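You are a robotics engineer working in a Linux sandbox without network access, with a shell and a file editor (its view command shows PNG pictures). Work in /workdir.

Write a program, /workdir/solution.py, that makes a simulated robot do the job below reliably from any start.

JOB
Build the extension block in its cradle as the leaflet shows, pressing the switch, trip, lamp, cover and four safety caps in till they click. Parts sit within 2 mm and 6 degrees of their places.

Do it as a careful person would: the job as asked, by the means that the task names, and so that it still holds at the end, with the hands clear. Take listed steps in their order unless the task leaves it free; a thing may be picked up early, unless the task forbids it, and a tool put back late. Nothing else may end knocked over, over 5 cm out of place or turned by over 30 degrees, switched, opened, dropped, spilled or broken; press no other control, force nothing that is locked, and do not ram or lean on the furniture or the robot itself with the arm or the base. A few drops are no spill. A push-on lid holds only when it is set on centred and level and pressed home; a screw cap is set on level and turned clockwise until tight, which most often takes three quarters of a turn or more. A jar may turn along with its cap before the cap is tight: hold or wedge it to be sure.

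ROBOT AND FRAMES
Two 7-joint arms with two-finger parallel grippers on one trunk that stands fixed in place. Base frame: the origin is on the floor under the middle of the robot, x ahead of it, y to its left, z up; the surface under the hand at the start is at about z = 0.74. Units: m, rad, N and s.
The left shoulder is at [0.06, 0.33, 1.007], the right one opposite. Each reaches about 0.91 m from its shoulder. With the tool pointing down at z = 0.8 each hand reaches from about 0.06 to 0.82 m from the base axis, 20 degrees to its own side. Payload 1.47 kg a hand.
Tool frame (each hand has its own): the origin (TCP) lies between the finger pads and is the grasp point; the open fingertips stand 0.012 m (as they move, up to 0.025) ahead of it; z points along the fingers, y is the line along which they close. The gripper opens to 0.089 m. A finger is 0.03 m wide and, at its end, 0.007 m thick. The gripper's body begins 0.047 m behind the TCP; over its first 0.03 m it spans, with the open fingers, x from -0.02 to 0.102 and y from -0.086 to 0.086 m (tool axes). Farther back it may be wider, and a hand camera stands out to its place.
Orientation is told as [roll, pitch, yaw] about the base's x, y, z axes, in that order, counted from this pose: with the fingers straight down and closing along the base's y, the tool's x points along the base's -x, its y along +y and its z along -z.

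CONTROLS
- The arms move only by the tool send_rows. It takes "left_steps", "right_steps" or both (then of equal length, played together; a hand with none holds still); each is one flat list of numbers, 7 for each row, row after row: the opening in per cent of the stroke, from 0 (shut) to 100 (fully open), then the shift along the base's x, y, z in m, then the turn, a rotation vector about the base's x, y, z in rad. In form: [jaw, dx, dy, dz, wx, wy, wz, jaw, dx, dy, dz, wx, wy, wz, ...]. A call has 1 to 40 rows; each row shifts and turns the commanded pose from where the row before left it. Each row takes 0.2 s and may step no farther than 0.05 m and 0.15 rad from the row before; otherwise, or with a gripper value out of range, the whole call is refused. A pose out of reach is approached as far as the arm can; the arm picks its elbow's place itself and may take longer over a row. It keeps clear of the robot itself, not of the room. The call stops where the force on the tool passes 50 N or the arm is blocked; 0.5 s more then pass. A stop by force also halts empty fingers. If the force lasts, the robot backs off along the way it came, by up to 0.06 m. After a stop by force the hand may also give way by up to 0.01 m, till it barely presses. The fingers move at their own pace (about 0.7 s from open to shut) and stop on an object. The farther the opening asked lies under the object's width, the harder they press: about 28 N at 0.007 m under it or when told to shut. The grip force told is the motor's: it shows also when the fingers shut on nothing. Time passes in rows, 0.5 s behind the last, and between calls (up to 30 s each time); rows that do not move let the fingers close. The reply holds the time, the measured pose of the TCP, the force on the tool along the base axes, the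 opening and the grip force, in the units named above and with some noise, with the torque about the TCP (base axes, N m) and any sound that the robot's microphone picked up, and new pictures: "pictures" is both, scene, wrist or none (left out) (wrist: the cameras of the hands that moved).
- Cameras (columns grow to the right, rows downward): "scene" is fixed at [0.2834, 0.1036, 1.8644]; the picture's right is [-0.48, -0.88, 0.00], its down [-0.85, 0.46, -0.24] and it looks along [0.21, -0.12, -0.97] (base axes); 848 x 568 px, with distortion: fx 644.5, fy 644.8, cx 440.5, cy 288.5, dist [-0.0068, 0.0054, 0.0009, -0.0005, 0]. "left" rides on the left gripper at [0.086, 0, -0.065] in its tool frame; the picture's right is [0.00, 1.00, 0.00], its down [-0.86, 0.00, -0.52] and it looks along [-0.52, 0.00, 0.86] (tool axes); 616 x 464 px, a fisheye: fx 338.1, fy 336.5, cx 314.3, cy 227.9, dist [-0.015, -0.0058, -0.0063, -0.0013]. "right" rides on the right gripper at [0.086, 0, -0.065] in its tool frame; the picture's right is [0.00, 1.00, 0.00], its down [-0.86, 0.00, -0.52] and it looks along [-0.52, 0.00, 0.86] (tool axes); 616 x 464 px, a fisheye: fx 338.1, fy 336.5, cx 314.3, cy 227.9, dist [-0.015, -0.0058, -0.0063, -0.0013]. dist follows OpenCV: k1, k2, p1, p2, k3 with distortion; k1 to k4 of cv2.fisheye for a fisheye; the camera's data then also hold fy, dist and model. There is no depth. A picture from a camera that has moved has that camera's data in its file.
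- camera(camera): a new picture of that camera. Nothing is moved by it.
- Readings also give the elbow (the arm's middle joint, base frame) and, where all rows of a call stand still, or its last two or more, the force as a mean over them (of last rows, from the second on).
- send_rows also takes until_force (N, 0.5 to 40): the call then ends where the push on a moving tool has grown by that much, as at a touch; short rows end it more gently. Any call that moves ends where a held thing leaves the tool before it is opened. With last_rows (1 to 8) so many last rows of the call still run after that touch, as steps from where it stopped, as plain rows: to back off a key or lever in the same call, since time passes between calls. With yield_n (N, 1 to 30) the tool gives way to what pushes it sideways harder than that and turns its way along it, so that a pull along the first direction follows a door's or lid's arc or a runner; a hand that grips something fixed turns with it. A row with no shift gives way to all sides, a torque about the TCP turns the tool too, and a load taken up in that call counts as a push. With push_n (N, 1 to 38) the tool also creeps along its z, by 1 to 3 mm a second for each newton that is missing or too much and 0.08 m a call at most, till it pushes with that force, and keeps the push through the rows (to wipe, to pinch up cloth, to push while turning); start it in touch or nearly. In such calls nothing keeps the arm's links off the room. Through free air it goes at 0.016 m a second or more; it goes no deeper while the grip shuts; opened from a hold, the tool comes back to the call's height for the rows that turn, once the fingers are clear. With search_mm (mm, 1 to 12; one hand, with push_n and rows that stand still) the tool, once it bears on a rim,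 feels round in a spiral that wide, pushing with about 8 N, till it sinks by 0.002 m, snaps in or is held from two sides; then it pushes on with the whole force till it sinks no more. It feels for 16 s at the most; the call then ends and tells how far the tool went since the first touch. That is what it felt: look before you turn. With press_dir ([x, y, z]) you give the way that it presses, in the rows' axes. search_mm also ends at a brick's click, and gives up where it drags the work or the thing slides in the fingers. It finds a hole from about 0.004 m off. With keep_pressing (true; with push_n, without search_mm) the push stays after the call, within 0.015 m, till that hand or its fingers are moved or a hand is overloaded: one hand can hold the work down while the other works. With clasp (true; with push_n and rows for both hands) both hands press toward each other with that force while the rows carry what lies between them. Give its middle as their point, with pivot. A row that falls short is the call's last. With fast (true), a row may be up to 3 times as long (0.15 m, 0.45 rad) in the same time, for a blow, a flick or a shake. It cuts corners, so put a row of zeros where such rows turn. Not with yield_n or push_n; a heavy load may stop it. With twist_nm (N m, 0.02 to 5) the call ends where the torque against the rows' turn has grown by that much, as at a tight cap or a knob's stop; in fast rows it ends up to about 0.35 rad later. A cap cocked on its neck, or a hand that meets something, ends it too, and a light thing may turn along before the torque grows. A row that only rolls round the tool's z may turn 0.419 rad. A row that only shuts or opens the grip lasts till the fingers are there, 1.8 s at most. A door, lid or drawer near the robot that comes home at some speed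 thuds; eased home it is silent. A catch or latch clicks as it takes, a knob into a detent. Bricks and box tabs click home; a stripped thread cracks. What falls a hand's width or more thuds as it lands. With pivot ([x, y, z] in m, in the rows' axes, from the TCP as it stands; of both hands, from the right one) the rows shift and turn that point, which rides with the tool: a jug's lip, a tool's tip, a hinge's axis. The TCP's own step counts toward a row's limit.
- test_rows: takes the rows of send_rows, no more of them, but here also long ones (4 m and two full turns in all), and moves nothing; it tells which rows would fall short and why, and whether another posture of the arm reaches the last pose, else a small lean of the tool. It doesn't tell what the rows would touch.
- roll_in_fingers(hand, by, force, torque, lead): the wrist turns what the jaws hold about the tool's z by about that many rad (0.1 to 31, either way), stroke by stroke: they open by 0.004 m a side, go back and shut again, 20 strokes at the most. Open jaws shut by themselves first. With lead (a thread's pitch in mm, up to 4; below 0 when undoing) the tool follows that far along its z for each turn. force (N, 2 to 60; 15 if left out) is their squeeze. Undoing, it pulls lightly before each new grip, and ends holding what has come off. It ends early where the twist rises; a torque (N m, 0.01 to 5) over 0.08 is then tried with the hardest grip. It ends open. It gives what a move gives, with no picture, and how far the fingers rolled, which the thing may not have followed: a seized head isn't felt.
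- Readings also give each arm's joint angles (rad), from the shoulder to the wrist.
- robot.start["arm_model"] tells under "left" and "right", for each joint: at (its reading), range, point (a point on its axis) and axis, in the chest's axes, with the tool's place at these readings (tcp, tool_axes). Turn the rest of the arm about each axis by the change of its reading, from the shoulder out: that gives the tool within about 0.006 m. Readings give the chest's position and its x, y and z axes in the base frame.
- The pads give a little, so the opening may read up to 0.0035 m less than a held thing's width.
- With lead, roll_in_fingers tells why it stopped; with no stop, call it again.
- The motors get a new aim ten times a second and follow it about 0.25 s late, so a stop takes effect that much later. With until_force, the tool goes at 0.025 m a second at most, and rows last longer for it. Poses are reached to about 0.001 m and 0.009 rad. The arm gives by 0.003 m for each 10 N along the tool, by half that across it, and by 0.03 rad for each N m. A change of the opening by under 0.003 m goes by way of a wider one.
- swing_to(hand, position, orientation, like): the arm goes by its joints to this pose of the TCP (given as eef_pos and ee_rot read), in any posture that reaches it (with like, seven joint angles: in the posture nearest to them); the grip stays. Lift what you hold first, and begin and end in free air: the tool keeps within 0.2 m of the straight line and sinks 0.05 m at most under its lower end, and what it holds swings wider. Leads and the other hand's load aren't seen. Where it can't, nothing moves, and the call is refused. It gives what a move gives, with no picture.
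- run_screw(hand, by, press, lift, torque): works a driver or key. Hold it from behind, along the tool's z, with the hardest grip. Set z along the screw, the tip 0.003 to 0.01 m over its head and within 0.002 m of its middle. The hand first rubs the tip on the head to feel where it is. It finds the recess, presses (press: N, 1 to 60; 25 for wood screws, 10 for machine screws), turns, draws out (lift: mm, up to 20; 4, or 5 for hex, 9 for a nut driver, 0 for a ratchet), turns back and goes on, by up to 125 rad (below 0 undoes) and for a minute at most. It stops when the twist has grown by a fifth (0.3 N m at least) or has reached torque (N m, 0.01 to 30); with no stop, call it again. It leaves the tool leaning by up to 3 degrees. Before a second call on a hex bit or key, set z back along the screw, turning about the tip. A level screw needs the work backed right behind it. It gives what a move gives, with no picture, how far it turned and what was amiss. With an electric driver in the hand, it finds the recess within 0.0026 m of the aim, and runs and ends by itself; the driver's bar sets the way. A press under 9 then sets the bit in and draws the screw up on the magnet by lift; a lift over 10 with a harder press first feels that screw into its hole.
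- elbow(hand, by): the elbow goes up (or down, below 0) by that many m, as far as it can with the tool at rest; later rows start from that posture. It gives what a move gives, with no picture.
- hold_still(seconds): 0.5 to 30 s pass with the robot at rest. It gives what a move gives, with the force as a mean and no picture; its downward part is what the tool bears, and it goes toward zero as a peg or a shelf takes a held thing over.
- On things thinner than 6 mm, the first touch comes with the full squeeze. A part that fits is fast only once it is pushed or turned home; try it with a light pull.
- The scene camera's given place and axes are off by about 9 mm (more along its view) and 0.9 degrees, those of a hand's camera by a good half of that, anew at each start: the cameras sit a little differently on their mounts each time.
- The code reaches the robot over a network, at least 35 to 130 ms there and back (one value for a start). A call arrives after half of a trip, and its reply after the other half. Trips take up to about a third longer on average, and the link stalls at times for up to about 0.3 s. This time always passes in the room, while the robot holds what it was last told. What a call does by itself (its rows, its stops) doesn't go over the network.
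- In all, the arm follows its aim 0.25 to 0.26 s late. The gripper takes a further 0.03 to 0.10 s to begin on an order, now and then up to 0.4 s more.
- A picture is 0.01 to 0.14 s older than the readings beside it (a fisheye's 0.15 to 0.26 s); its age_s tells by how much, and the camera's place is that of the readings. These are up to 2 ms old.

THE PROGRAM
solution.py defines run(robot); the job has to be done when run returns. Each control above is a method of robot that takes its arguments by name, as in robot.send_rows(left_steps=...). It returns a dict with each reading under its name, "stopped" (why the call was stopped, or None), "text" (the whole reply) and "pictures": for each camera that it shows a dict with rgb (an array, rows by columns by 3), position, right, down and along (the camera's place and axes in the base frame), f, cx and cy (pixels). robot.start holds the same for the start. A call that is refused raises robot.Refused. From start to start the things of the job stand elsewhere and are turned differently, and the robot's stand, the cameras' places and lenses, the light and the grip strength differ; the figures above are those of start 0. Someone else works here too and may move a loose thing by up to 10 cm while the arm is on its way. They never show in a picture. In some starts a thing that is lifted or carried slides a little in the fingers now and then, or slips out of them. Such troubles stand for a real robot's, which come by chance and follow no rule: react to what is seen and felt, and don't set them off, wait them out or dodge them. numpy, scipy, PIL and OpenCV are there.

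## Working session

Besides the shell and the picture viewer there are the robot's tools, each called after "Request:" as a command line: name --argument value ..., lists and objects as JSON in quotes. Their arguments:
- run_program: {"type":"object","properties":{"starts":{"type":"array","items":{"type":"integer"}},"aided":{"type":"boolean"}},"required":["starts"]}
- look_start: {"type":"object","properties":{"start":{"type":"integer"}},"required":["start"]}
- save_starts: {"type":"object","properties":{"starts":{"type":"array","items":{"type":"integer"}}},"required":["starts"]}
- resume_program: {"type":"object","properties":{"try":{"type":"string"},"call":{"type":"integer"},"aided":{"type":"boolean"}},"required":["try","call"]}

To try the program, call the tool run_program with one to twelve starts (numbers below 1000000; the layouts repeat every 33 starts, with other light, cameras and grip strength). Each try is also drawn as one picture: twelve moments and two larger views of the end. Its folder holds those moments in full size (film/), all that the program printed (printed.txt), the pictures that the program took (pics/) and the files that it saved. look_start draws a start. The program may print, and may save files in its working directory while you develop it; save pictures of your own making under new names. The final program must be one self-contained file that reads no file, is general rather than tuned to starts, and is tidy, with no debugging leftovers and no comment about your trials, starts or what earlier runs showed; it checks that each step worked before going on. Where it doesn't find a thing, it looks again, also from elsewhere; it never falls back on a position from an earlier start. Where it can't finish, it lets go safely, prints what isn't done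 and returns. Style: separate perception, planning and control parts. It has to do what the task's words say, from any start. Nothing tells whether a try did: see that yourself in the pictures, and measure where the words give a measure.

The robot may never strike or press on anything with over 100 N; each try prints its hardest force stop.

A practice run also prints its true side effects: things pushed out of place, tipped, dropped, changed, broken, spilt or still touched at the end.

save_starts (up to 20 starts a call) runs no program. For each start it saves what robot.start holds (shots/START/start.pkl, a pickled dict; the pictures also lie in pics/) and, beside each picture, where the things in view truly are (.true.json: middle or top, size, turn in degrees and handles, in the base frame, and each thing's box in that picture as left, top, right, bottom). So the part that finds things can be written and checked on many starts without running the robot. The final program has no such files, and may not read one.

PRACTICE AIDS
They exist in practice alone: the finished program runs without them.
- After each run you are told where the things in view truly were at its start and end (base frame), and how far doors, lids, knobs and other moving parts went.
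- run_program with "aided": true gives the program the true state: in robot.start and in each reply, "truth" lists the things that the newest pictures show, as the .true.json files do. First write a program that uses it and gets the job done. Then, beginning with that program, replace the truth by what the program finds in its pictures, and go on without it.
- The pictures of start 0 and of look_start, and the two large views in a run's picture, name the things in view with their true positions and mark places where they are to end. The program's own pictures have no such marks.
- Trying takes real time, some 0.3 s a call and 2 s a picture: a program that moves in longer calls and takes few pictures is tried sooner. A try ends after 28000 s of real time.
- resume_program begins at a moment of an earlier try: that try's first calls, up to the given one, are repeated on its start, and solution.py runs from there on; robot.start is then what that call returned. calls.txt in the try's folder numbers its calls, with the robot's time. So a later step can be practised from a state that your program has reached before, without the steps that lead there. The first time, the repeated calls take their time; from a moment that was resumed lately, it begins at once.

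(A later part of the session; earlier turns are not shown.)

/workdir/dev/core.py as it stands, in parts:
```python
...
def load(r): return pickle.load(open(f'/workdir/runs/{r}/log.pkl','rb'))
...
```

View /workdir/v/a.png

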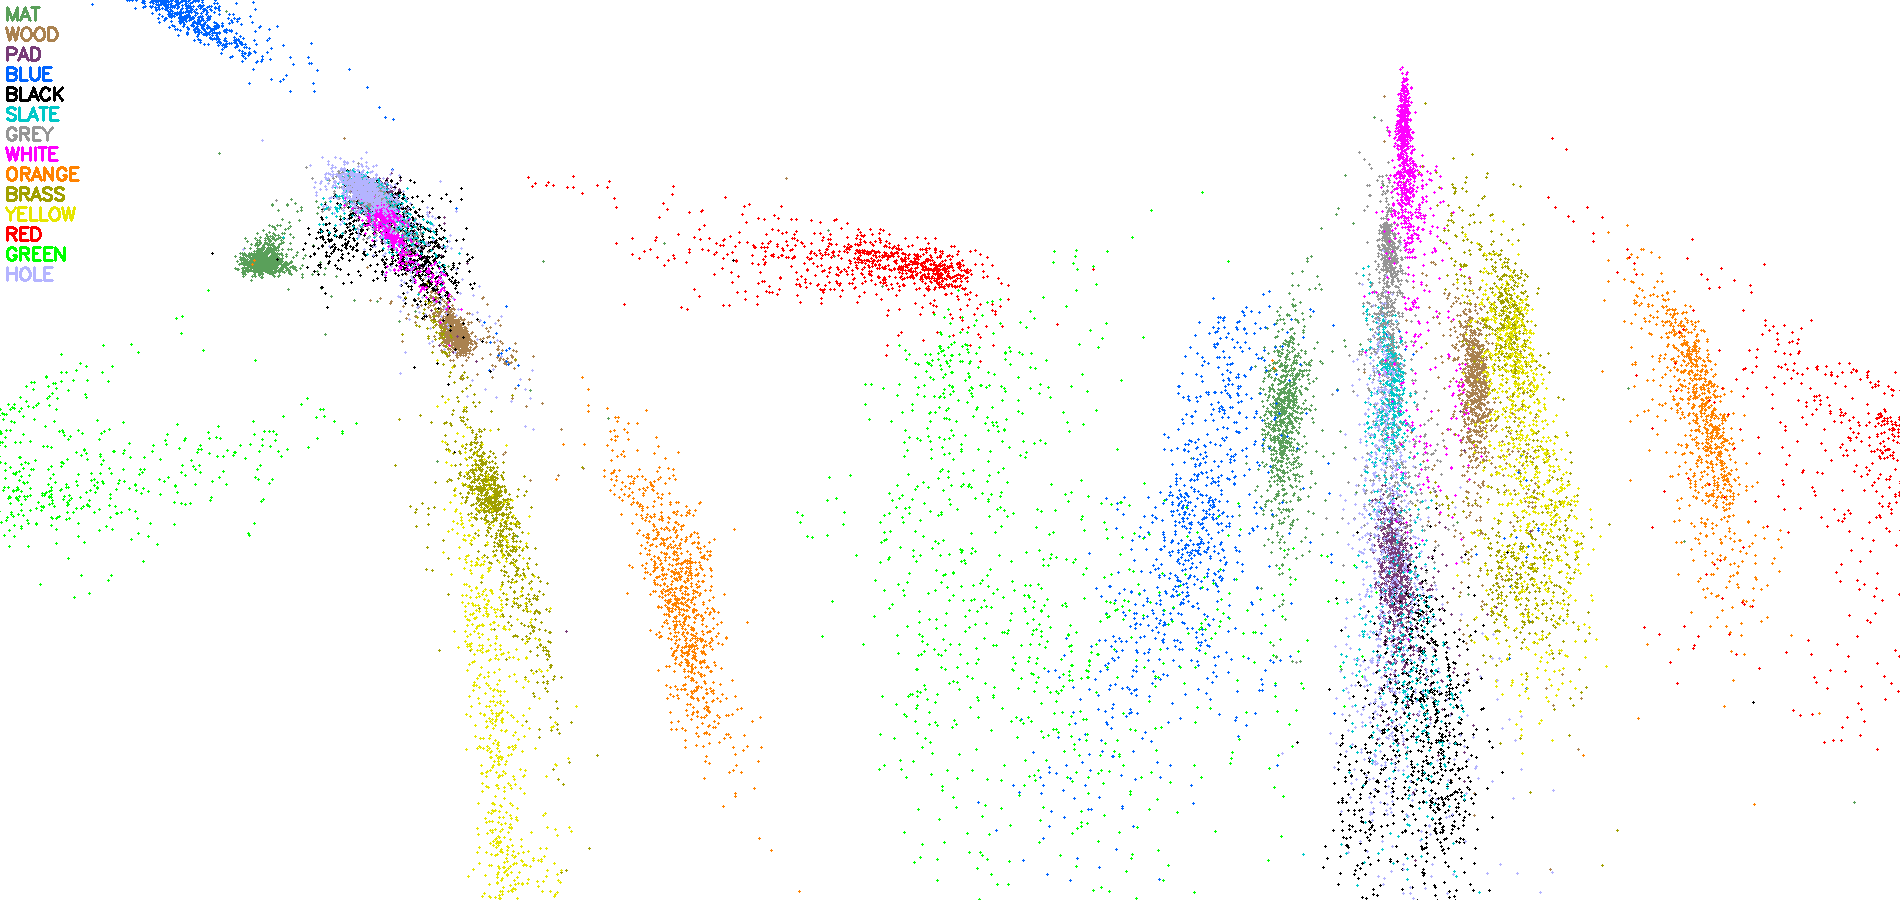

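```bash
cd /workdir && cat > dev/col4.py <<'E'
import pickle,numpy as np,cv2
O=pickle.load(open('/workdir/dev/col.pkl','rb'))
names='MAT WOOD PAD BLUE BLACK SLATE GREY WHITE ORANGE BRASS YELLOW RED GREEN HOLE'.split()
def feat(rgb): l=np.log(rgb+20.); return np.stack([l[...,0]-l[...,1],l[...,2]-l[...,1],l.mean(-1)],-1)
A0=np.vstack([np.c_[S[:,:2],feat(S[:,2:])] for r,h,tag,S,im in O])
REF=np.array([np.median(A0[A0[:,0]==c,2:],0) for c in (0,1)]); SP=np.array([[0.03,0.03,0.22],[0.025,0.025,0.17]])
def cast(f):
    f=f.reshape(-1,3); c=np.zeros(3)
    for wd in (3,2,1.5):
        d=f[:,None]-c-REF; w=np.exp(-0.5*((d/SP/wd)**2).sum(-1))[...,None]/SP**2
        c=c+(w*d).sum((0,1))/w.sum((0,1))
    return c
A=np.vstack([np.c_[S[:,:2],feat(S[:,2:])-cast(feat(im))] for r,h,tag,S,im in O])
for c,n in enumerate(names):
    a=A[A[:,0]==c]; row=[]
    for s in (a[:,1]>0.5,a[:,1]<=0.5):
        if s.sum()<10: s=a[:,1]>0.5
        q=np.percentile(a[s,2:],[8,50,92],axis=0); m=(q[0]+2*q[1]+q[2])/4; sd=np.hypot((q[2]-q[0])/2.8*1.1,[0.018,0.018,0.08])
        row.append('(%s)'%', '.join('%d'%round(x*100) for x in [*m,*sd]))
    print(f'    {n}: ({row[0]}, {row[1]}),')
E
python dev/col4.py
```

```text
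    MAT: ((-19, -11, 461, 3, 3, 20), (-19, -11, 461, 3, 3, 20)),
    WOOD: ((13, -23, 468, 3, 4, 19), (15, -25, 420, 8, 6, 26)),
    PAD: ((0, -1, 420, 3, 3, 16), (0, -1, 420, 3, 3, 16)),
    BLUE: ((-31, 32, 442, 6, 4, 31), (-34, 33, 411, 10, 7, 29)),
    BLACK: ((4, -5, 405, 5, 6, 18), (3, -7, 376, 6, 5, 23)),
    SLATE: ((-2, 1, 472, 3, 2, 15), (0, -2, 406, 5, 5, 37)),
    GREY: ((-2, 1, 499, 2, 2, 20), (0, -2, 454, 5, 4, 29)),
    WHITE: ((1, -4, 535, 2, 3, 17), (3, -7, 478, 5, 5, 29)),
    ORANGE: ((53, -62, 471, 5, 11, 20), (56, -73, 445, 6, 10, 22)),
    BRASS: ((19, -49, 490, 5, 9, 18), (21, -53, 433, 7, 15, 27)),
    YELLOW: ((22, -97, 470, 5, 28, 23), (24, -91, 434, 6, 29, 30)),
    RED: ((86, -10, 457, 15, 4, 18), (81, -12, 415, 18, 4, 23)),
    GREEN: ((-74, -47, 470, 11, 5, 18), (-56, -45, 407, 23, 7, 30)),
    HOLE: ((-2, 1, 428, 4, 3, 37), (5, -8, 361, 7, 8, 36)),
```

```bash
cd /workdir && ls -la . src dev runs && cat build.py && cat src/10_geometry.py
```

```text
.:
total 84
drwxr-xr-x  9 agent agent  4096 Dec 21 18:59 .
drwxr-xr-x 22 root  root   4096 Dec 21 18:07 ..
-rw-r--r--  1 agent agent   192 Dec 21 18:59 build.py
drwxr-xr-x  2 agent agent  4096 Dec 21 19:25 dev
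-rw-r--r--  1 agent agent   882 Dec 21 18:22 mont.py
drwxr-xr-x  2 agent agent  4096 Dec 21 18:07 pics
drwxr-xr-x 24 agent agent  4096 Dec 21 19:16 runs
drwxr-xr-x 42 agent agent  4096 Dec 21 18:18 shots
-rw-r--r--  1 agent agent 34791 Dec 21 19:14 solution.py
drwxr-xr-x  2 agent agent  4096 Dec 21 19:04 src
drwxr-xr-x  3 agent agent  4096 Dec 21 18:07 start0
-rw-r--r--  1 agent agent   256 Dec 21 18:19 tr.py
drwxr-xr-x  2 agent agent  4096 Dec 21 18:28 v

dev:
total 21948
drwxr-xr-x 2 agent agent     4096 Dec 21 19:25 .
drwxr-xr-x 9 agent agent     4096 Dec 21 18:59 ..
-rw-r--r-- 1 agent agent     1504 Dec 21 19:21 b1.py
-rw-r--r-- 1 agent agent      839 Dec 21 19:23 b2.py
-rw-r--r-- 1 agent agent     2715 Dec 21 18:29 ba.py
-rw-r--r-- 1 agent agent      658 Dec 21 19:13 c1.py
-rw-r--r-- 1 agent agent      521 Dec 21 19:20 c2.py
-rw-r--r-- 1 agent agent     3142 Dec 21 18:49 cal.pkl
-rw-r--r-- 1 agent agent     2013 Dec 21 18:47 cal0.py
-rw-r--r-- 1 agent agent     3342 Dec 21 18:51 cal2.pkl
-rw-r--r-- 1 agent agent     8823 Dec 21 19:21 cal3.pkl
-rw-r--r-- 1 agent agent 14805679 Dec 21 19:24 col.pkl
-rw-r--r-- 1 agent agent     2124 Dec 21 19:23 col1.py
-rw-r--r-- 1 agent agent      554 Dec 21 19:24 col2.py
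-rw-r--r-- 1 agent agent     1529 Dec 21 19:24 col3.py
-rw-r--r-- 1 agent agent     1124 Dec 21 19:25 col4.py
-rw-r--r-- 1 agent agent  7497608 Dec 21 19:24 colA.npy
-rw-r--r-- 1 agent agent     2508 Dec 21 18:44 core.py
-rw-r--r-- 1 agent agent     3055 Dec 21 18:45 dimfit.py
-rw-r--r-- 1 agent agent     1080 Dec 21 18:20 e1.py
-rw-r--r-- 1 agent agent      999 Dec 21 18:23 e2.py
-rw-r--r-- 1 agent agent     3631 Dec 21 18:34 e3.py
-rw-r--r-- 1 agent agent     1108 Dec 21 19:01 e4.py
-rw-r--r-- 1 agent agent     1724 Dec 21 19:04 e5.py
-rw-r--r-- 1 agent agent     4116 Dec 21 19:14 e6.py
-rw-r--r-- 1 agent agent      816 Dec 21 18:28 geo.py
-rw-r--r-- 1 agent agent      618 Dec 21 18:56 k1.py
-rw-r--r-- 1 agent agent      622 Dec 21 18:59 k2.py
-rw-r--r-- 1 agent agent      731 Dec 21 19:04 k3.py
-rw-r--r-- 1 agent agent      144 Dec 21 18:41 logs.py
-rw-r--r-- 1 agent agent     1430 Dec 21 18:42 ortho0.py
-rw-r--r-- 1 agent agent     1318 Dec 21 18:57 ortho1.py
-rw-r--r-- 1 agent agent      510 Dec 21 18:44 t1.py
-rw-r--r-- 1 agent agent     1881 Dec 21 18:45 t2.py
-rw-r--r-- 1 agent agent      597 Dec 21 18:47 t3.py
-rw-r--r-- 1 agent agent     1216 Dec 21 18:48 t4.py
-rw-r--r-- 1 agent agent     1418 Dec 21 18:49 t5.py
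-rw-r--r-- 1 agent agent     1268 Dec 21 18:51 t6.py
-rw-r--r-- 1 agent agent     3699 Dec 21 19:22 t7.py
-rw-r--r-- 1 agent agent     1784 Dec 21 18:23 xlib.py

runs:
total 96
drwxr-xr-x 24 agent agent 4096 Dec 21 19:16 .
drwxr-xr-x  9 agent agent 4096 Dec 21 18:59 ..
drwxr-xr-x  4 agent agent 4096 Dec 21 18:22 003_start0
drwxr-xr-x  4 agent agent 4096 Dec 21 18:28 004_start0
drwxr-xr-x  4 agent agent 4096 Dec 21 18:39 005_start1
drwxr-xr-x  4 agent agent 4096 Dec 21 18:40 005_start10
drwxr-xr-x  4 agent agent 4096 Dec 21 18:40 005_start21
drwxr-xr-x  4 agent agent 4096 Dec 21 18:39 005_start4
drwxr-xr-x  4 agent agent 4096 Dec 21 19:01 006_start0
drwxr-xr-x  4 agent agent 4096 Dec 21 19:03 007_start6
drwxr-xr-x  4 agent agent 4096 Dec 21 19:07 008_start19
drwxr-xr-x  4 agent agent 4096 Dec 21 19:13 009_start0
drwxr-xr-x  4 agent agent 4096 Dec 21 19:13 009_start4
drwxr-xr-x  4 agent agent 4096 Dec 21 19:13 009_start9
drwxr-xr-x  4 agent agent 4096 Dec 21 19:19 010_start1
drwxr-xr-x  4 agent agent 4096 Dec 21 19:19 010_start10
drwxr-xr-x  4 agent agent 4096 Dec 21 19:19 010_start14
drwxr-xr-x  4 agent agent 4096 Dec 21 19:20 010_start21
drwxr-xr-x  4 agent agent 4096 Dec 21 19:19 010_start23
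drwxr-xr-x  4 agent agent 4096 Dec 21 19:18 010_start26
drwxr-xr-x  4 agent agent 4096 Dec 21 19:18 010_start3
drwxr-xr-x  4 agent agent 4096 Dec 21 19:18 010_start30
drwxr-xr-x  4 agent agent 4096 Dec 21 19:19 010_start31
drwxr-xr-x  4 agent agent 4096 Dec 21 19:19 010_start7

src:
total 52
drwxr-xr-x 2 agent agent 4096 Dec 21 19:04 .
drwxr-xr-x 9 agent agent 4096 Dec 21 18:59 ..
-rw-r--r-- 1 agent agent 9006 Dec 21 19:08 10_geometry.py
-rw-r--r-- 1 agent agent 6463 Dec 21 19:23 20_models.py
-rw-r--r-- 1 agent agent 8397 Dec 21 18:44 30_view.py
-rw-r--r-- 1 agent agent 4533 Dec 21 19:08 50_arm.py
-rw-r--r-- 1 agent agent 3274 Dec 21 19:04 70_hand.py
import glob,sys
files=sorted(glob.glob('/workdir/src/*.py'))+['/workdir/'+a for a in sys.argv[1:]]
open('/workdir/solution.py','w').write(''.join(open(f).read() for f in files).rstrip()+'\n')
import itertools

import cv2
import numpy as np
from scipy.spatial import ConvexHull
from scipy.spatial.transform import Rotation

cv2.setNumThreads(1)

# ======================================================================================
# Geometry: poses (4 x 4 matrices) and shapes made of convex solids
# ======================================================================================

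MM = 0.001
X, Y, Z = np.eye(3)


def pose_of(rotation=None, position=(0, 0, 0)):
    pose = np.eye(4)
    if rotation is not None:
        pose[:3, :3] = rotation
    pose[:3, 3] = position
    return pose


def turn(vector):
    """Rotation matrix of a rotation vector."""
    return cv2.Rodrigues(np.asarray(vector, float))[0]


def turn_between(start, end):
    """Rotation vector (outer axes) that takes the attitude of one pose to another's."""
    return Rotation.from_matrix(end[:3, :3] @ start[:3, :3].T).as_rotvec()


def inverse(pose):
    return pose_of(pose[:3, :3].T, -pose[:3, 3] @ pose[:3, :3])


def apply(pose, points):
    return points @ pose[:3, :3].T + pose[:3, 3]


def shifted(pose, shift):
    return pose_of(pose[:3, :3], pose[:3, 3] + shift)


def nudged(pose, step):
    """The pose shifted by step[:3] and turned about its own origin by step[3:]."""
    return pose_of(turn(step[3:]) @ pose[:3, :3], pose[:3, 3] + step[:3])


def step_between(start, end):
    return np.r_[end[:3, 3] - start[:3, 3], turn_between(start, end)]


def norm(vectors):
    return np.sqrt(np.sum(np.square(vectors), axis=-1))


def unit(vectors):
    return vectors / np.maximum(norm(vectors), 1e-12)[..., None]


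def perpendicular(direction):
    return unit(np.cross(direction, np.eye(3)[np.argmin(np.abs(direction))]))


def shortest_turn(start, end):
    """Smallest rotation that takes one unit vector to another."""
    axis = np.cross(start, end)
    angle = np.arctan2(norm(axis), start @ end)
    return turn(angle * (unit(axis) if norm(axis) > 1e-9 else perpendicular(start)))


class Solid:
    """A convex solid of one colour; its corners are given in millimetres."""

    def __init__(self, colour, corners):
        self.colour = colour
        self.corners = np.asarray(corners, float) * MM
        hull = ConvexHull(self.corners)
        alike = hull.equations[:, :3] @ hull.equations[:, :3].T > 1 - 1e-7
        first, face_of = np.unique(alike.argmax(axis=1), return_inverse=True)
        self.planes = hull.equations[first]
        self.edges = [(*self.corners[np.delete(hull.simplices[a], k)], face_of[a], face_of[b])
                      for a, neighbours in enumerate(hull.neighbors)
                      for k, b in enumerate(neighbours) if face_of[a] < face_of[b]]

    def skin(self, pitch):
        """Rows of (point, normal, area), spread evenly over the faces."""
        rows = []
        for plane in self.planes:
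            face = self.corners[np.abs(self.corners @ plane[:3] + plane[3]) < 1e-6]
            along = unit(face[1:] - face[0])[np.argmin(norm(face[1:] - face[0]))]
            axes = np.array([along, np.cross(plane[:3], along)])
            flat = (face - face[0]) @ axes.T
            low, size = flat.min(axis=0), np.ptp(flat, axis=0)
            counts = np.ceil(size / pitch - 0.01).astype(int).clip(1)
            grid = np.array(list(itertools.product(*[(np.arange(n) + 0.5) / n for n in counts])))
            points = face[0] + (low + grid * size) @ axes
            for point in points[(points @ self.planes[:, :3].T + self.planes[:, 3]).max(axis=1) < 1e-6]:
                rows.append([*point, *plane[:3], np.prod(size / counts)])
        return np.array(rows)


def box(colour, x, y, z, taper=(0, 0)):
    """A box; a plain number is a centred size, a pair a range. The top may be drawn in."""
    x, y = [(-s / 2, s / 2) if np.isscalar(s) else s for s in (x, y)]
    return Solid(colour, [(x[i] + (1 - 2 * i) * k * taper[0], y[j] + (1 - 2 * j) * k * taper[1], z[k])
                          for i, j, k in itertools.product((0, 1), repeat=3)])


def rod(colour, profile, at=(0, 0), sides=20, axis="z"):
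    """A round solid from (height, diameter) pairs along the z or x axis."""
    angles = (np.arange(sides) + 0.5) * 2 * np.pi / sides
    scale = 1 / (1 + np.cos(np.pi / sides))
    corners = np.array([(at[0] + d * scale * np.cos(a), at[1] + d * scale * np.sin(a), h)
                        for h, d in profile for a in angles])
    return Solid(colour, corners if axis == "z" else corners[:, [2, 0, 1]])


class Shape:
    """A union of solids, sampled along its edges and over its skin."""

    def __init__(self, solids, pitch=2.5):
        self.solids = solids
        self.pitch = pitch * MM
        self.planes = np.vstack([s.planes for s in solids])
        self.first_plane = np.cumsum([0] + [len(s.planes) for s in solids[:-1]])
        self.corners = np.vstack([s.corners for s in solids])
        self.low, self.high = self.corners.min(axis=0), self.corners.max(axis=0)
        self.radius = norm(self.corners).max()
        self.colours = sorted({s.colour for s in solids})
        self._sample_edges()
        self._sample_skin()
        self.probes = np.vstack([self.corners, self.edge_points])

    def _sample_edges(self):
        points, tangents, faces = [], [], []
        for solid, first in zip(self.solids, self.first_plane):
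            for start, end, a, b in solid.edges:
                count = max(1, round(norm(end - start) / self.pitch))
                for share in (np.arange(count) + 0.5) / count:
                    points.append(start + share * (end - start))
                    tangents.append(unit(end - start))
                    faces.append((first + a, first + b))
        points, tangents, faces = np.array(points), np.array(tangents), np.array(faces)
        normals = self.planes[faces, :3]
        angles = (np.arange(24) + 0.5) * np.pi / 12
        ring = (np.cos(angles)[:, None] * normals[:, None, 0]
                + np.sin(angles)[:, None] * np.cross(tangents, normals[:, 0])[:, None])
        free = np.array([self.distance(points + 0.05 * MM * ring[:, k]) > 0 for k in range(len(angles))]).T
        crease = (free.sum(axis=1) >= 3) & (free.sum(axis=1) != len(angles) // 2)
        smooth = np.sum(normals[:, 0] * normals[:, 1], axis=1) > 0.84
        keep = crease | (smooth & (free.sum(axis=1) >= len(angles) // 2))
        self.edge_points, self.edge_tangents, self.edge_faces = points[keep], tangents[keep], faces[keep]
        self.edge_normals, self.edge_smooth = normals[keep], smooth[keep]
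        self.edge_outward = unit(np.sum(ring * free[..., None], axis=1))[keep]

    def _sample_skin(self):
        skins = [s.skin(self.pitch) for s in self.solids]
        colours = np.concatenate([[s.colour] * len(skin) for s, skin in zip(self.solids, skins)])
        skin = np.vstack(skins)
        keep = self.distance(skin[:, :3] + 0.02 * MM * skin[:, 3:6]) > 0
        self.skin_points, self.skin_normals, self.skin_areas = skin[keep, :3], skin[keep, 3:6], skin[keep, 6]
        self.skin_colours = colours[keep]

    def distance(self, points):
        """Signed distance of points from the shape (never too large)."""
        heights = points @ self.planes[:, :3].T + self.planes[:, 3]
        return np.maximum.reduceat(heights, self.first_plane, axis=1).min(axis=1)

    def crosses(self, eye, points, until=1.0):
        """Whether the line from the eye to each point (`until` times as far) meets the shape."""
        height = (self.planes[:, :3] @ eye + self.planes[:, 3]).astype(np.float32)
        rate = (points - eye).astype(np.float32) @ self.planes[:, :3].T.astype(np.float32)
        rate[rate == 0] = 1e-12
        share = -height / rate
        enters = np.maximum.reduceat(np.where(rate < 0, share, 0), self.first_plane, axis=1)
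        leaves = np.minimum.reduceat(np.where(rate > 0, share, until), self.first_plane, axis=1)
        return (np.maximum(enters, 0) < np.minimum(leaves, until)).any(axis=1)

    def gap_to(self, points, limit):
        """Least distance of the points from the shape, `limit` at the most."""
        near = points[((points > self.low - limit) & (points < self.high + limit)).all(axis=1)]
        return min(limit, self.distance(near).min()) if len(near) else limit


def clearance(bodies, obstacles, limit=0.02):
    """Least gap between two lists of (shape, pose), `limit` at the most."""
    for (shape, pose), (other, other_pose) in itertools.product(bodies, obstacles):
        if norm(pose[:3, 3] - other_pose[:3, 3]) < shape.radius + other.radius + limit:
            relative = inverse(other_pose) @ pose
            corners = apply(relative, shape.corners)
            if (corners.min(axis=0) < other.high + limit).all() and (corners.max(axis=0) > other.low - limit).all():
                limit = min(other.gap_to(apply(relative, shape.probes), limit),
                            shape.gap_to(apply(inverse(relative), other.probes), limit))
                if limit < 0:
                    break
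    return limit
```

```bash
cd /workdir && cat src/20_models.py src/30_view.py
```

```text
# ======================================================================================
# What the things look like (millimetres, z up from each thing's foot)
# ======================================================================================

(MAT, WOOD, PAD, BLUE, BLACK, SLATE, GREY, WHITE,
 ORANGE, BRASS, YELLOW, RED, GREEN, HOLE) = range(14)
BOTH = (-1, 1)


def pocket(x, y, length, width, top, wall=1.9):
    """The four chamfered walls of a pocket in the lower shell."""
    signs = np.array([(-1, -1), (1, -1), (1, 1), (-1, 1), (-1, -1)])
    outer = np.array([x, y]) + signs * np.array([length, width]) / 2
    inner = outer - signs * wall
    return [Solid(BLUE, [(*ring[k], z) for k in (i, i + 1)
                         for ring, z in ((outer, FLOOR), (outer, top), (inner, FLOOR), (inner, top - 1.75))])
            for i in range(4)]


FLOOR = 2.5
OUTLETS = (-22, 18, 58, 98)
SHELL = Shape(
    [box(BLUE, 264, 58, (0, FLOOR)), box(BLUE, (129.5, 132), 58, (0, 15)), box(BLUE, (-132, -129.5), 58, (0, 3.8))]
    + [box(BLUE, 264, sorted((26.5 * s, 29 * s)), (0, 15)) for s in BOTH]
    + [box(BLUE, (-132, -129.5), sorted((8.3 * s, 29 * s)), (0, 15)) for s in BOTH]
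    + [box(BLUE, (x - 6, x + 6), sorted((24.1 * s, 26.1 * s)), (FLOOR, 19)) for s in BOTH for x in (-104, 122)]
    + pocket(-112.9, 0, 18.4, 28.6, 6) + pocket(-87, 0, 24.6, 34.6, 7.2) + pocket(-57, -11, 20.6, 22.6, 7.2)
    + [rod(BLUE, [(FLOOR, 14.9), (10.1, 14.9)], at=(-57, 14))]
    + [wall for s in BOTH for wall in pocket(38, 9.5 * s, 160.5, 7.35, 9.7)]
    + [wall for s in BOTH for x in OUTLETS for wall in pocket(x, 19.5 * s, 18.8, 9.25, 9.1)], pitch=5)

# The board with the cradle and the holders, in the frame of the shell that lies in it.
BOARD_THICKNESS = 9
BOARD = Shape(
    [box(WOOD, 780, (-56, 179), (-BOARD_THICKNESS, 0)), box(PAD, 184, (62, 140), (-1, 0.2)),
     rod(WOOD, [(0, 21), (8, 21)], at=(-345, 42), sides=12), box(WOOD, (-245.5, -225.5), (-39.5, -6.5), (0, 4))]
    + [box(WOOD, (x - 13, x + 13), (y - 17, y + 17), (0, 12)) for x, y in ((205, -23), (271, -23), (337, -23), (205, 42))]
    + [box(WOOD, sorted((34 * s, 50 * s)), sorted((y + 1.9 * t, y + 7 * t)), (0, 5))
       for s in BOTH for t in BOTH for y in (80, 122)]
    + [box(WOOD, sorted((x * s, 142.4 * s)), sorted((y * t, 39.3 * t)), (0, 6.5))
       for s in BOTH for t in BOTH for x, y in ((132.4, 14), (113, 29.4))], pitch=6)

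# The leaflet on its stand, from the middle of its lower edge.
LEAFLET = Shape([Solid(WHITE, [(210 * s, y, z) for s in BOTH for y, z in ((0, 0), (0, 6), (147, 261), (160, 0))])], pitch=8)

RAIL = Shape([box(BRASS, 155.6, 3.3, (0, 11.2))]
             + [box(BRASS, (x - 5, x + 5), sorted((1.5 * s, 3 * s)), (7.9, 14))
                for x in (-60, -20, 20, 60) for s in BOTH], pitch=3)
TERMINAL = Shape([box(WHITE, 14.1, 24, (0, 12.9))]
                 + [rod(BRASS, [(12.9, 3.9), (14, 3.9)], at=(3 * s, 5 * t), sides=12) for s in BOTH for t in BOTH]
                 + [rod(HOLE, [(-7.15, 3.4), (7.15, 3.4)], at=(5 * s, 5.9), sides=12, axis="x") for s in BOTH], pitch=2)
ENTRY = Shape([box(SLATE, 3.25, 15, (0, 17.4)), rod(HOLE, [(-4.35, 7.6), (4.35, 7.6)], at=(0, 8.6), sides=12, axis="x")]
              + [box(SLATE, sorted((1.625 * s, 4.25 * s)), 21.6, (0, 17.4)) for s in BOTH], pitch=2)
SWITCH = Shape([box(BLACK, 19.6, 29.6, (0, 24.7)), box(RED, 17.3, 26.3, (24.7, 29.7)),
                box(RED, 17.3, 26.3, (29.7, 31.7), taper=(2.2, 2.2))])
TRIP = Shape([box(BLACK, 15.6, 17.6, (0, 24.5)), rod(YELLOW, [(24.5, 9.1), (30.6, 9.1), (32, 6)], sides=16)], pitch=2)
LAMP = Shape([rod(GREEN, [(0, 9.2), (24.7, 9.2)], sides=16),
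              rod(GREEN, [(24.7, 7.5), (29.2, 7.5), (31.4, 4.3)], sides=16)], pitch=2)
INSERT = Shape([box(GREY, 34.1, 45.2, (15.1, 24.5)), box(GREY, 29.2, 39.4, (24.5, 27.9))]
               + [box(GREY, 13.8, sorted((17.4 * s, 21.8 * s)), (0, 15.1)) for s in BOTH]
               + [rod(HOLE, [(15, 6.4), (28, 6.4)], at=(0, 9.5 * s), sides=12) for s in BOTH], pitch=3)
CAP = Shape([rod(ORANGE, [(11.6, 29.8), (12.7, 29.8)], sides=28), box(ORANGE, 6.8, 23.8, (12.7, 25))]
            + [rod(ORANGE, [(0, 2.4), (1.5, 4.2), (11.6, 4.2)], at=(0, 9.4 * s), sides=12) for s in BOTH], pitch=2)
COVER = Shape([box(WHITE, x, 58.4, (13.6, 15.6))
               for x in ((-132.2, -95.9), (-78.1, -37.1), (-6.9, 2.9), (33.1, 42.9), (73.1, 82.9), (113.1, 132.2))]
              + [box(WHITE, x, sorted((y * s, 29.2 * s)), (z, 15.6)) for s in BOTH
                 for x, y, z in ((264.4, 20.1, 13.6), ((-95.9, -78.1), 13.35, 13.6), (264.4, 26.7, 0))]
              + [box(WHITE, sorted((129.7 * s, 132.2 * s)), 58.4, (0, 15.6)) for s in BOTH]
              + [rod(HOLE, [(13.5, d), (15.7, d)], at=(-57, y), sides=12) for y, d in ((14, 8.3), (-11, 9.6))], pitch=5)

# One finger: y outward from the face of its pad, z back from its tip (negative).
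FINGER = Shape([box(BLACK, 29.2, (0.2, 2.3), (-37.9, -0.2)), box(BLACK, 31.4, (2.3, 7.35), (-39, -1.3)),
                box(BLACK, 16.5, (7.35, 13.8), (-36, -10.3))], pitch=2)
KNUCKLE = Shape([Solid(BLACK, [(x * s, y, z) for s in BOTH for x, y, z in (
    (14, 2, -38), (14, 15, -36), (12, 38, -52), (8, 60, -64), (8, 60, -92), (14, 2, -70))])], pitch=8)
# The gripper's body with its camera and plug, and the wrist behind it, in the tool frame.
PALM = Shape([Solid(WHITE, [(x * s, y * t, z) for s in BOTH for t in BOTH
                            for x, y, z in ((21, 45, -47), (30, 52, -65), (38, 52, -100), (38, 42, -150))]),
              Solid(BLACK, [(x, 15 * s, z) for s in BOTH
                            for x, z in ((72, -76), (98, -65), (110, -92), (84, -104))]),
              Solid(BLACK, [(x, 6 * s, z) for s in BOTH for x, z in ((30, -112), (30, -132), (80, -80), (80, -104))]),
              box(BLACK, (-58, -30), 46, (-130, -82)), rod(WHITE, [(-290, 96), (-150, 84)], sides=8)], pitch=10)


def fingertip_lead(opening):
    """How far the linkage puts the fingertips ahead of the tool's origin at an opening."""
    return np.sqrt(0.055 ** 2 - (opening / 2 - 0.009) ** 2) - 0.0299


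def finger_poses(opening):
    """The two fingers' poses in the tool frame."""
    return [pose_of(np.diag([s, s, 1.0]), (0, s * opening / 2, fingertip_lead(opening))) for s in BOTH]


def gripper(tool, opening):
    """The bodies of a gripper at a pose."""
    return [(shape, tool @ pose) for shape in (FINGER, KNUCKLE) for pose in finger_poses(opening)] + [(PALM, tool)]


# ======================================================================================
# Perception: pictures, and fitting shapes to their edges
# ======================================================================================

NOMINAL_MOUNT = pose_of(turn([-0.4257, -0.4255, 1.5276]), (0.0863, 0, -0.0646))


def sample(image, pixels):
    """Bilinear samples of an image at an array of (column, row) places."""
    flat = pixels.reshape(-1, 2).astype(np.float32)
    count = len(flat)
    flat = np.resize(flat, (count // 1024 + 1, 1024, 2))
    values = cv2.remap(image, flat, None, cv2.INTER_LINEAR, borderMode=cv2.BORDER_REPLICATE)
    return values.reshape(-1, *image.shape[2:])[:count].reshape(*pixels.shape[:-1], *image.shape[2:])


class Lens:
    """The equidistant fisheye model of a hand camera."""

    def __init__(self, picture):
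        self.focal = np.array([picture["f"], picture.get("fy", picture["f"])])
        self.centre = np.array([picture["cx"], picture["cy"]])
        self.terms = np.r_[np.asarray(picture["dist"], float)[3::-1], 1.0]
        self.size = np.array(picture["rgb"].shape[1::-1])

    def project(self, points):
        off_axis = np.hypot(points[..., 0], points[..., 1]) + 1e-12
        angle = np.minimum(np.arctan2(off_axis, points[..., 2]), 1.3)
        return points[..., :2] * (angle * np.polyval(self.terms, angle ** 2) / off_axis)[..., None] \
            * self.focal + self.centre

    def rays(self, pixels):
        flat = (pixels - self.centre) / self.focal
        bent = norm(flat) + 1e-12
        angle = bent
        for _ in range(6):
            angle = bent / np.polyval(self.terms, angle ** 2)
        return np.concatenate([flat * (np.sin(angle) / bent)[..., None], np.cos(angle)[..., None]], axis=-1)

    def covers(self, pixels, margin=3):
        inside = ((pixels > margin) & (pixels < self.size - 1 - margin)).all(axis=-1)
        return inside & (norm((pixels - self.centre) / self.focal) < 0.96)


class View:
    """One picture of a hand camera, with the tool's pose and opening at that moment."""

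    def __init__(self, picture, tool, opening, mount):
        self.lens = Lens(picture)
        self.rgb = np.asarray(picture["rgb"], np.uint8)
        self.tool, self.opening = tool, opening
        self.set_mount(mount)

    def set_mount(self, mount):
        self.camera = self.tool @ mount
        self.eye = self.camera[:3, 3]

    def project(self, points):
        return self.lens.project((points - self.eye) @ self.camera[:3, :3])

    def rays(self, pixels):
        return self.lens.rays(pixels) @ self.camera[:3, :3].T

    def on_level(self, pixels, height):
        """Where the pixels' rays meet a level plane."""
        rays = self.rays(pixels)
        return self.eye + rays * ((height - self.eye[2]) / np.minimum(rays[..., 2:], -1e-3))

    def fingers(self):
        return [(FINGER, self.tool @ pose) for pose in finger_poses(self.opening)]

    def hidden(self, points, blockers):
        """Which points lie behind one of the (shape, pose) blockers."""
        hidden = np.zeros(len(points), bool)
        sights = unit(points - self.eye)
        for shape, pose in blockers:
            towards = pose[:3, 3] - self.eye
            near = np.flatnonzero(norm(np.cross(sights, towards)) < shape.radius)
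            if len(near):
                back = inverse(pose)
                hidden[near] |= shape.crosses(apply(back, self.eye), apply(back, points[near]))
        return hidden


class Edges:
    """The edges of a posed shape that one view shows, and how far the picture's edges lie off."""

    def __init__(self, view, shape, pose, blockers=(), outline_only=False):
        self.view, self.shape = view, shape
        eye = apply(inverse(pose), view.eye)
        sights = unit(eye - shape.edge_points)
        facing = np.einsum("nkj,nj->nk", shape.edge_normals, sights) > 0
        rim = facing[:, 0] != facing[:, 1]
        keep = rim if outline_only else np.where(shape.edge_smooth, rim, facing.any(axis=1))
        keep = keep & (norm(np.cross(sights, shape.edge_tangents)) > 0.3)
        keep &= view.lens.covers(view.project(apply(pose, shape.edge_points)))
        index = np.flatnonzero(keep)
        if outline_only:
            aside = unit(np.cross(sights[index], shape.edge_tangents[index]))
            aside *= np.sign(np.sum(aside * shape.edge_normals[index].sum(axis=1), axis=1))[:, None]
            index = index[~shape.crosses(eye, shape.edge_points[index] + 0.6 * MM * aside, until=9.0)]
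        else:
            index = index[~shape.crosses(eye, shape.edge_points[index] + 0.1 * MM * shape.edge_outward[index])]
        self.index = index[~view.hidden(apply(pose, shape.edge_points[index]), blockers)]

    def locate(self, pose):
        """Places the edges in the picture. `rates` tells pixels outward per metre of shift."""
        shape, index, view = self.shape, self.index, self.view
        self.points = apply(pose, shape.edge_points[index])
        pixels = view.project(self.points + 1e-4 * np.vstack([np.zeros(3), np.eye(3)])[:, None])
        self.pixels = pixels[0]
        slopes = (pixels[1:] - pixels[0]) / 1e-4
        self.along = unit(np.einsum("jnk,nj->nk", slopes, shape.edge_tangents[index] @ pose[:3, :3].T))
        across = self.along[:, ::-1] * (1, -1)
        rates = np.einsum("jnk,nk->nj", slopes, across)
        outward = shape.edge_normals[index].sum(axis=1) @ pose[:3, :3].T
        signs = np.where(np.sum(rates * outward, axis=1) < 0, -1.0, 1.0)[:, None]
        self.across, self.rates = across * signs, rates * signs

    def _profiles(self, image, offsets):
        lines = self.pixels[:, None] + offsets[:, None] * self.across[:, None]
        sides = np.array([-1.2, 0, 1.2])[:, None, None, None] * self.along[:, None]
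        return sample(image, lines + sides).mean(axis=0)

    def match_outline(self, likeness, reach):
        """Finds where a map of the shape's colours falls off, within `reach` pixels."""
        band = 4
        offsets = np.arange(-reach - band, reach + band + 1.0)
        sums = np.cumsum(self._profiles(likeness, offsets), axis=1)
        inside = (sums[:, band:-band] - sums[:, :-2 * band]) / band
        outside = (sums[:, 2 * band:] - sums[:, band:-band]) / band
        places = offsets[band:-band] + 0.5
        self._choose(np.maximum(inside - outside, 0), places, reach)
        self.weights = np.clip((self.strengths - 0.15) / 0.4, 0, 1)

    def match_contrast(self, reach):
        """Finds the nearest clear change of colour, within `reach` pixels."""
        offsets = np.arange(-reach - 1, reach + 1.01, 0.5)
        profiles = self._profiles(self.view.smooth, offsets)
        self._choose(norm(profiles[:, 2:] - profiles[:, :-2]), offsets[1:-1], 0.8 * reach)
        self.weights = np.clip((self.strengths - 0.015) / 0.06, 0, 1)

    def _choose(self, response, places, spread):
        middle = response[:, 1:-1]
        peaks = (middle >= response[:, :-2]) & (middle > response[:, 2:])
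        best = np.argmax(peaks * np.sqrt(middle) * np.exp(-0.5 * (places[1:-1] / spread) ** 2), axis=1)
        rows = np.arange(len(best))
        before, peak, after = (response[rows, best + k] for k in range(3))
        bend = np.minimum(before - 2 * peak + after, -1e-9)
        self.misses = places[best + 1] + (places[1] - places[0]) * np.clip(0.5 * (before - after) / bend, -1, 1)
        self.strengths = peak * peaks[rows, best]

    def slopes(self, centre):
        """Change of each edge's place per shift of the shape and turn about the centre."""
        return np.hstack([self.rates, np.cross(self.points - centre, self.rates)])


def robust_solve(slopes, misses, weights, scale, stiffness, pull=0.0):
    """Least squares that ignores outliers, with a spring of that stiffness towards `pull`."""
    step = np.zeros(slopes.shape[1])
    spring = stiffness @ (step + pull)
    for width in (3 * scale, 1.5 * scale, scale, scale):
        share = weights / (1 + ((misses - slopes @ step) / width) ** 2) ** 2 / scale ** 2
        step = np.linalg.solve(slopes.T @ (slopes * share[:, None]) + stiffness, slopes.T @ (share * misses) + spring)
    return step


def stiffness_of(shift, angle):
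    """Spring for a pose that is known to about that shift and angle (numbers or triples)."""
    return np.diag(1 / np.r_[np.broadcast_to(shift, 3), np.broadcast_to(angle, 3)] ** 2)
```

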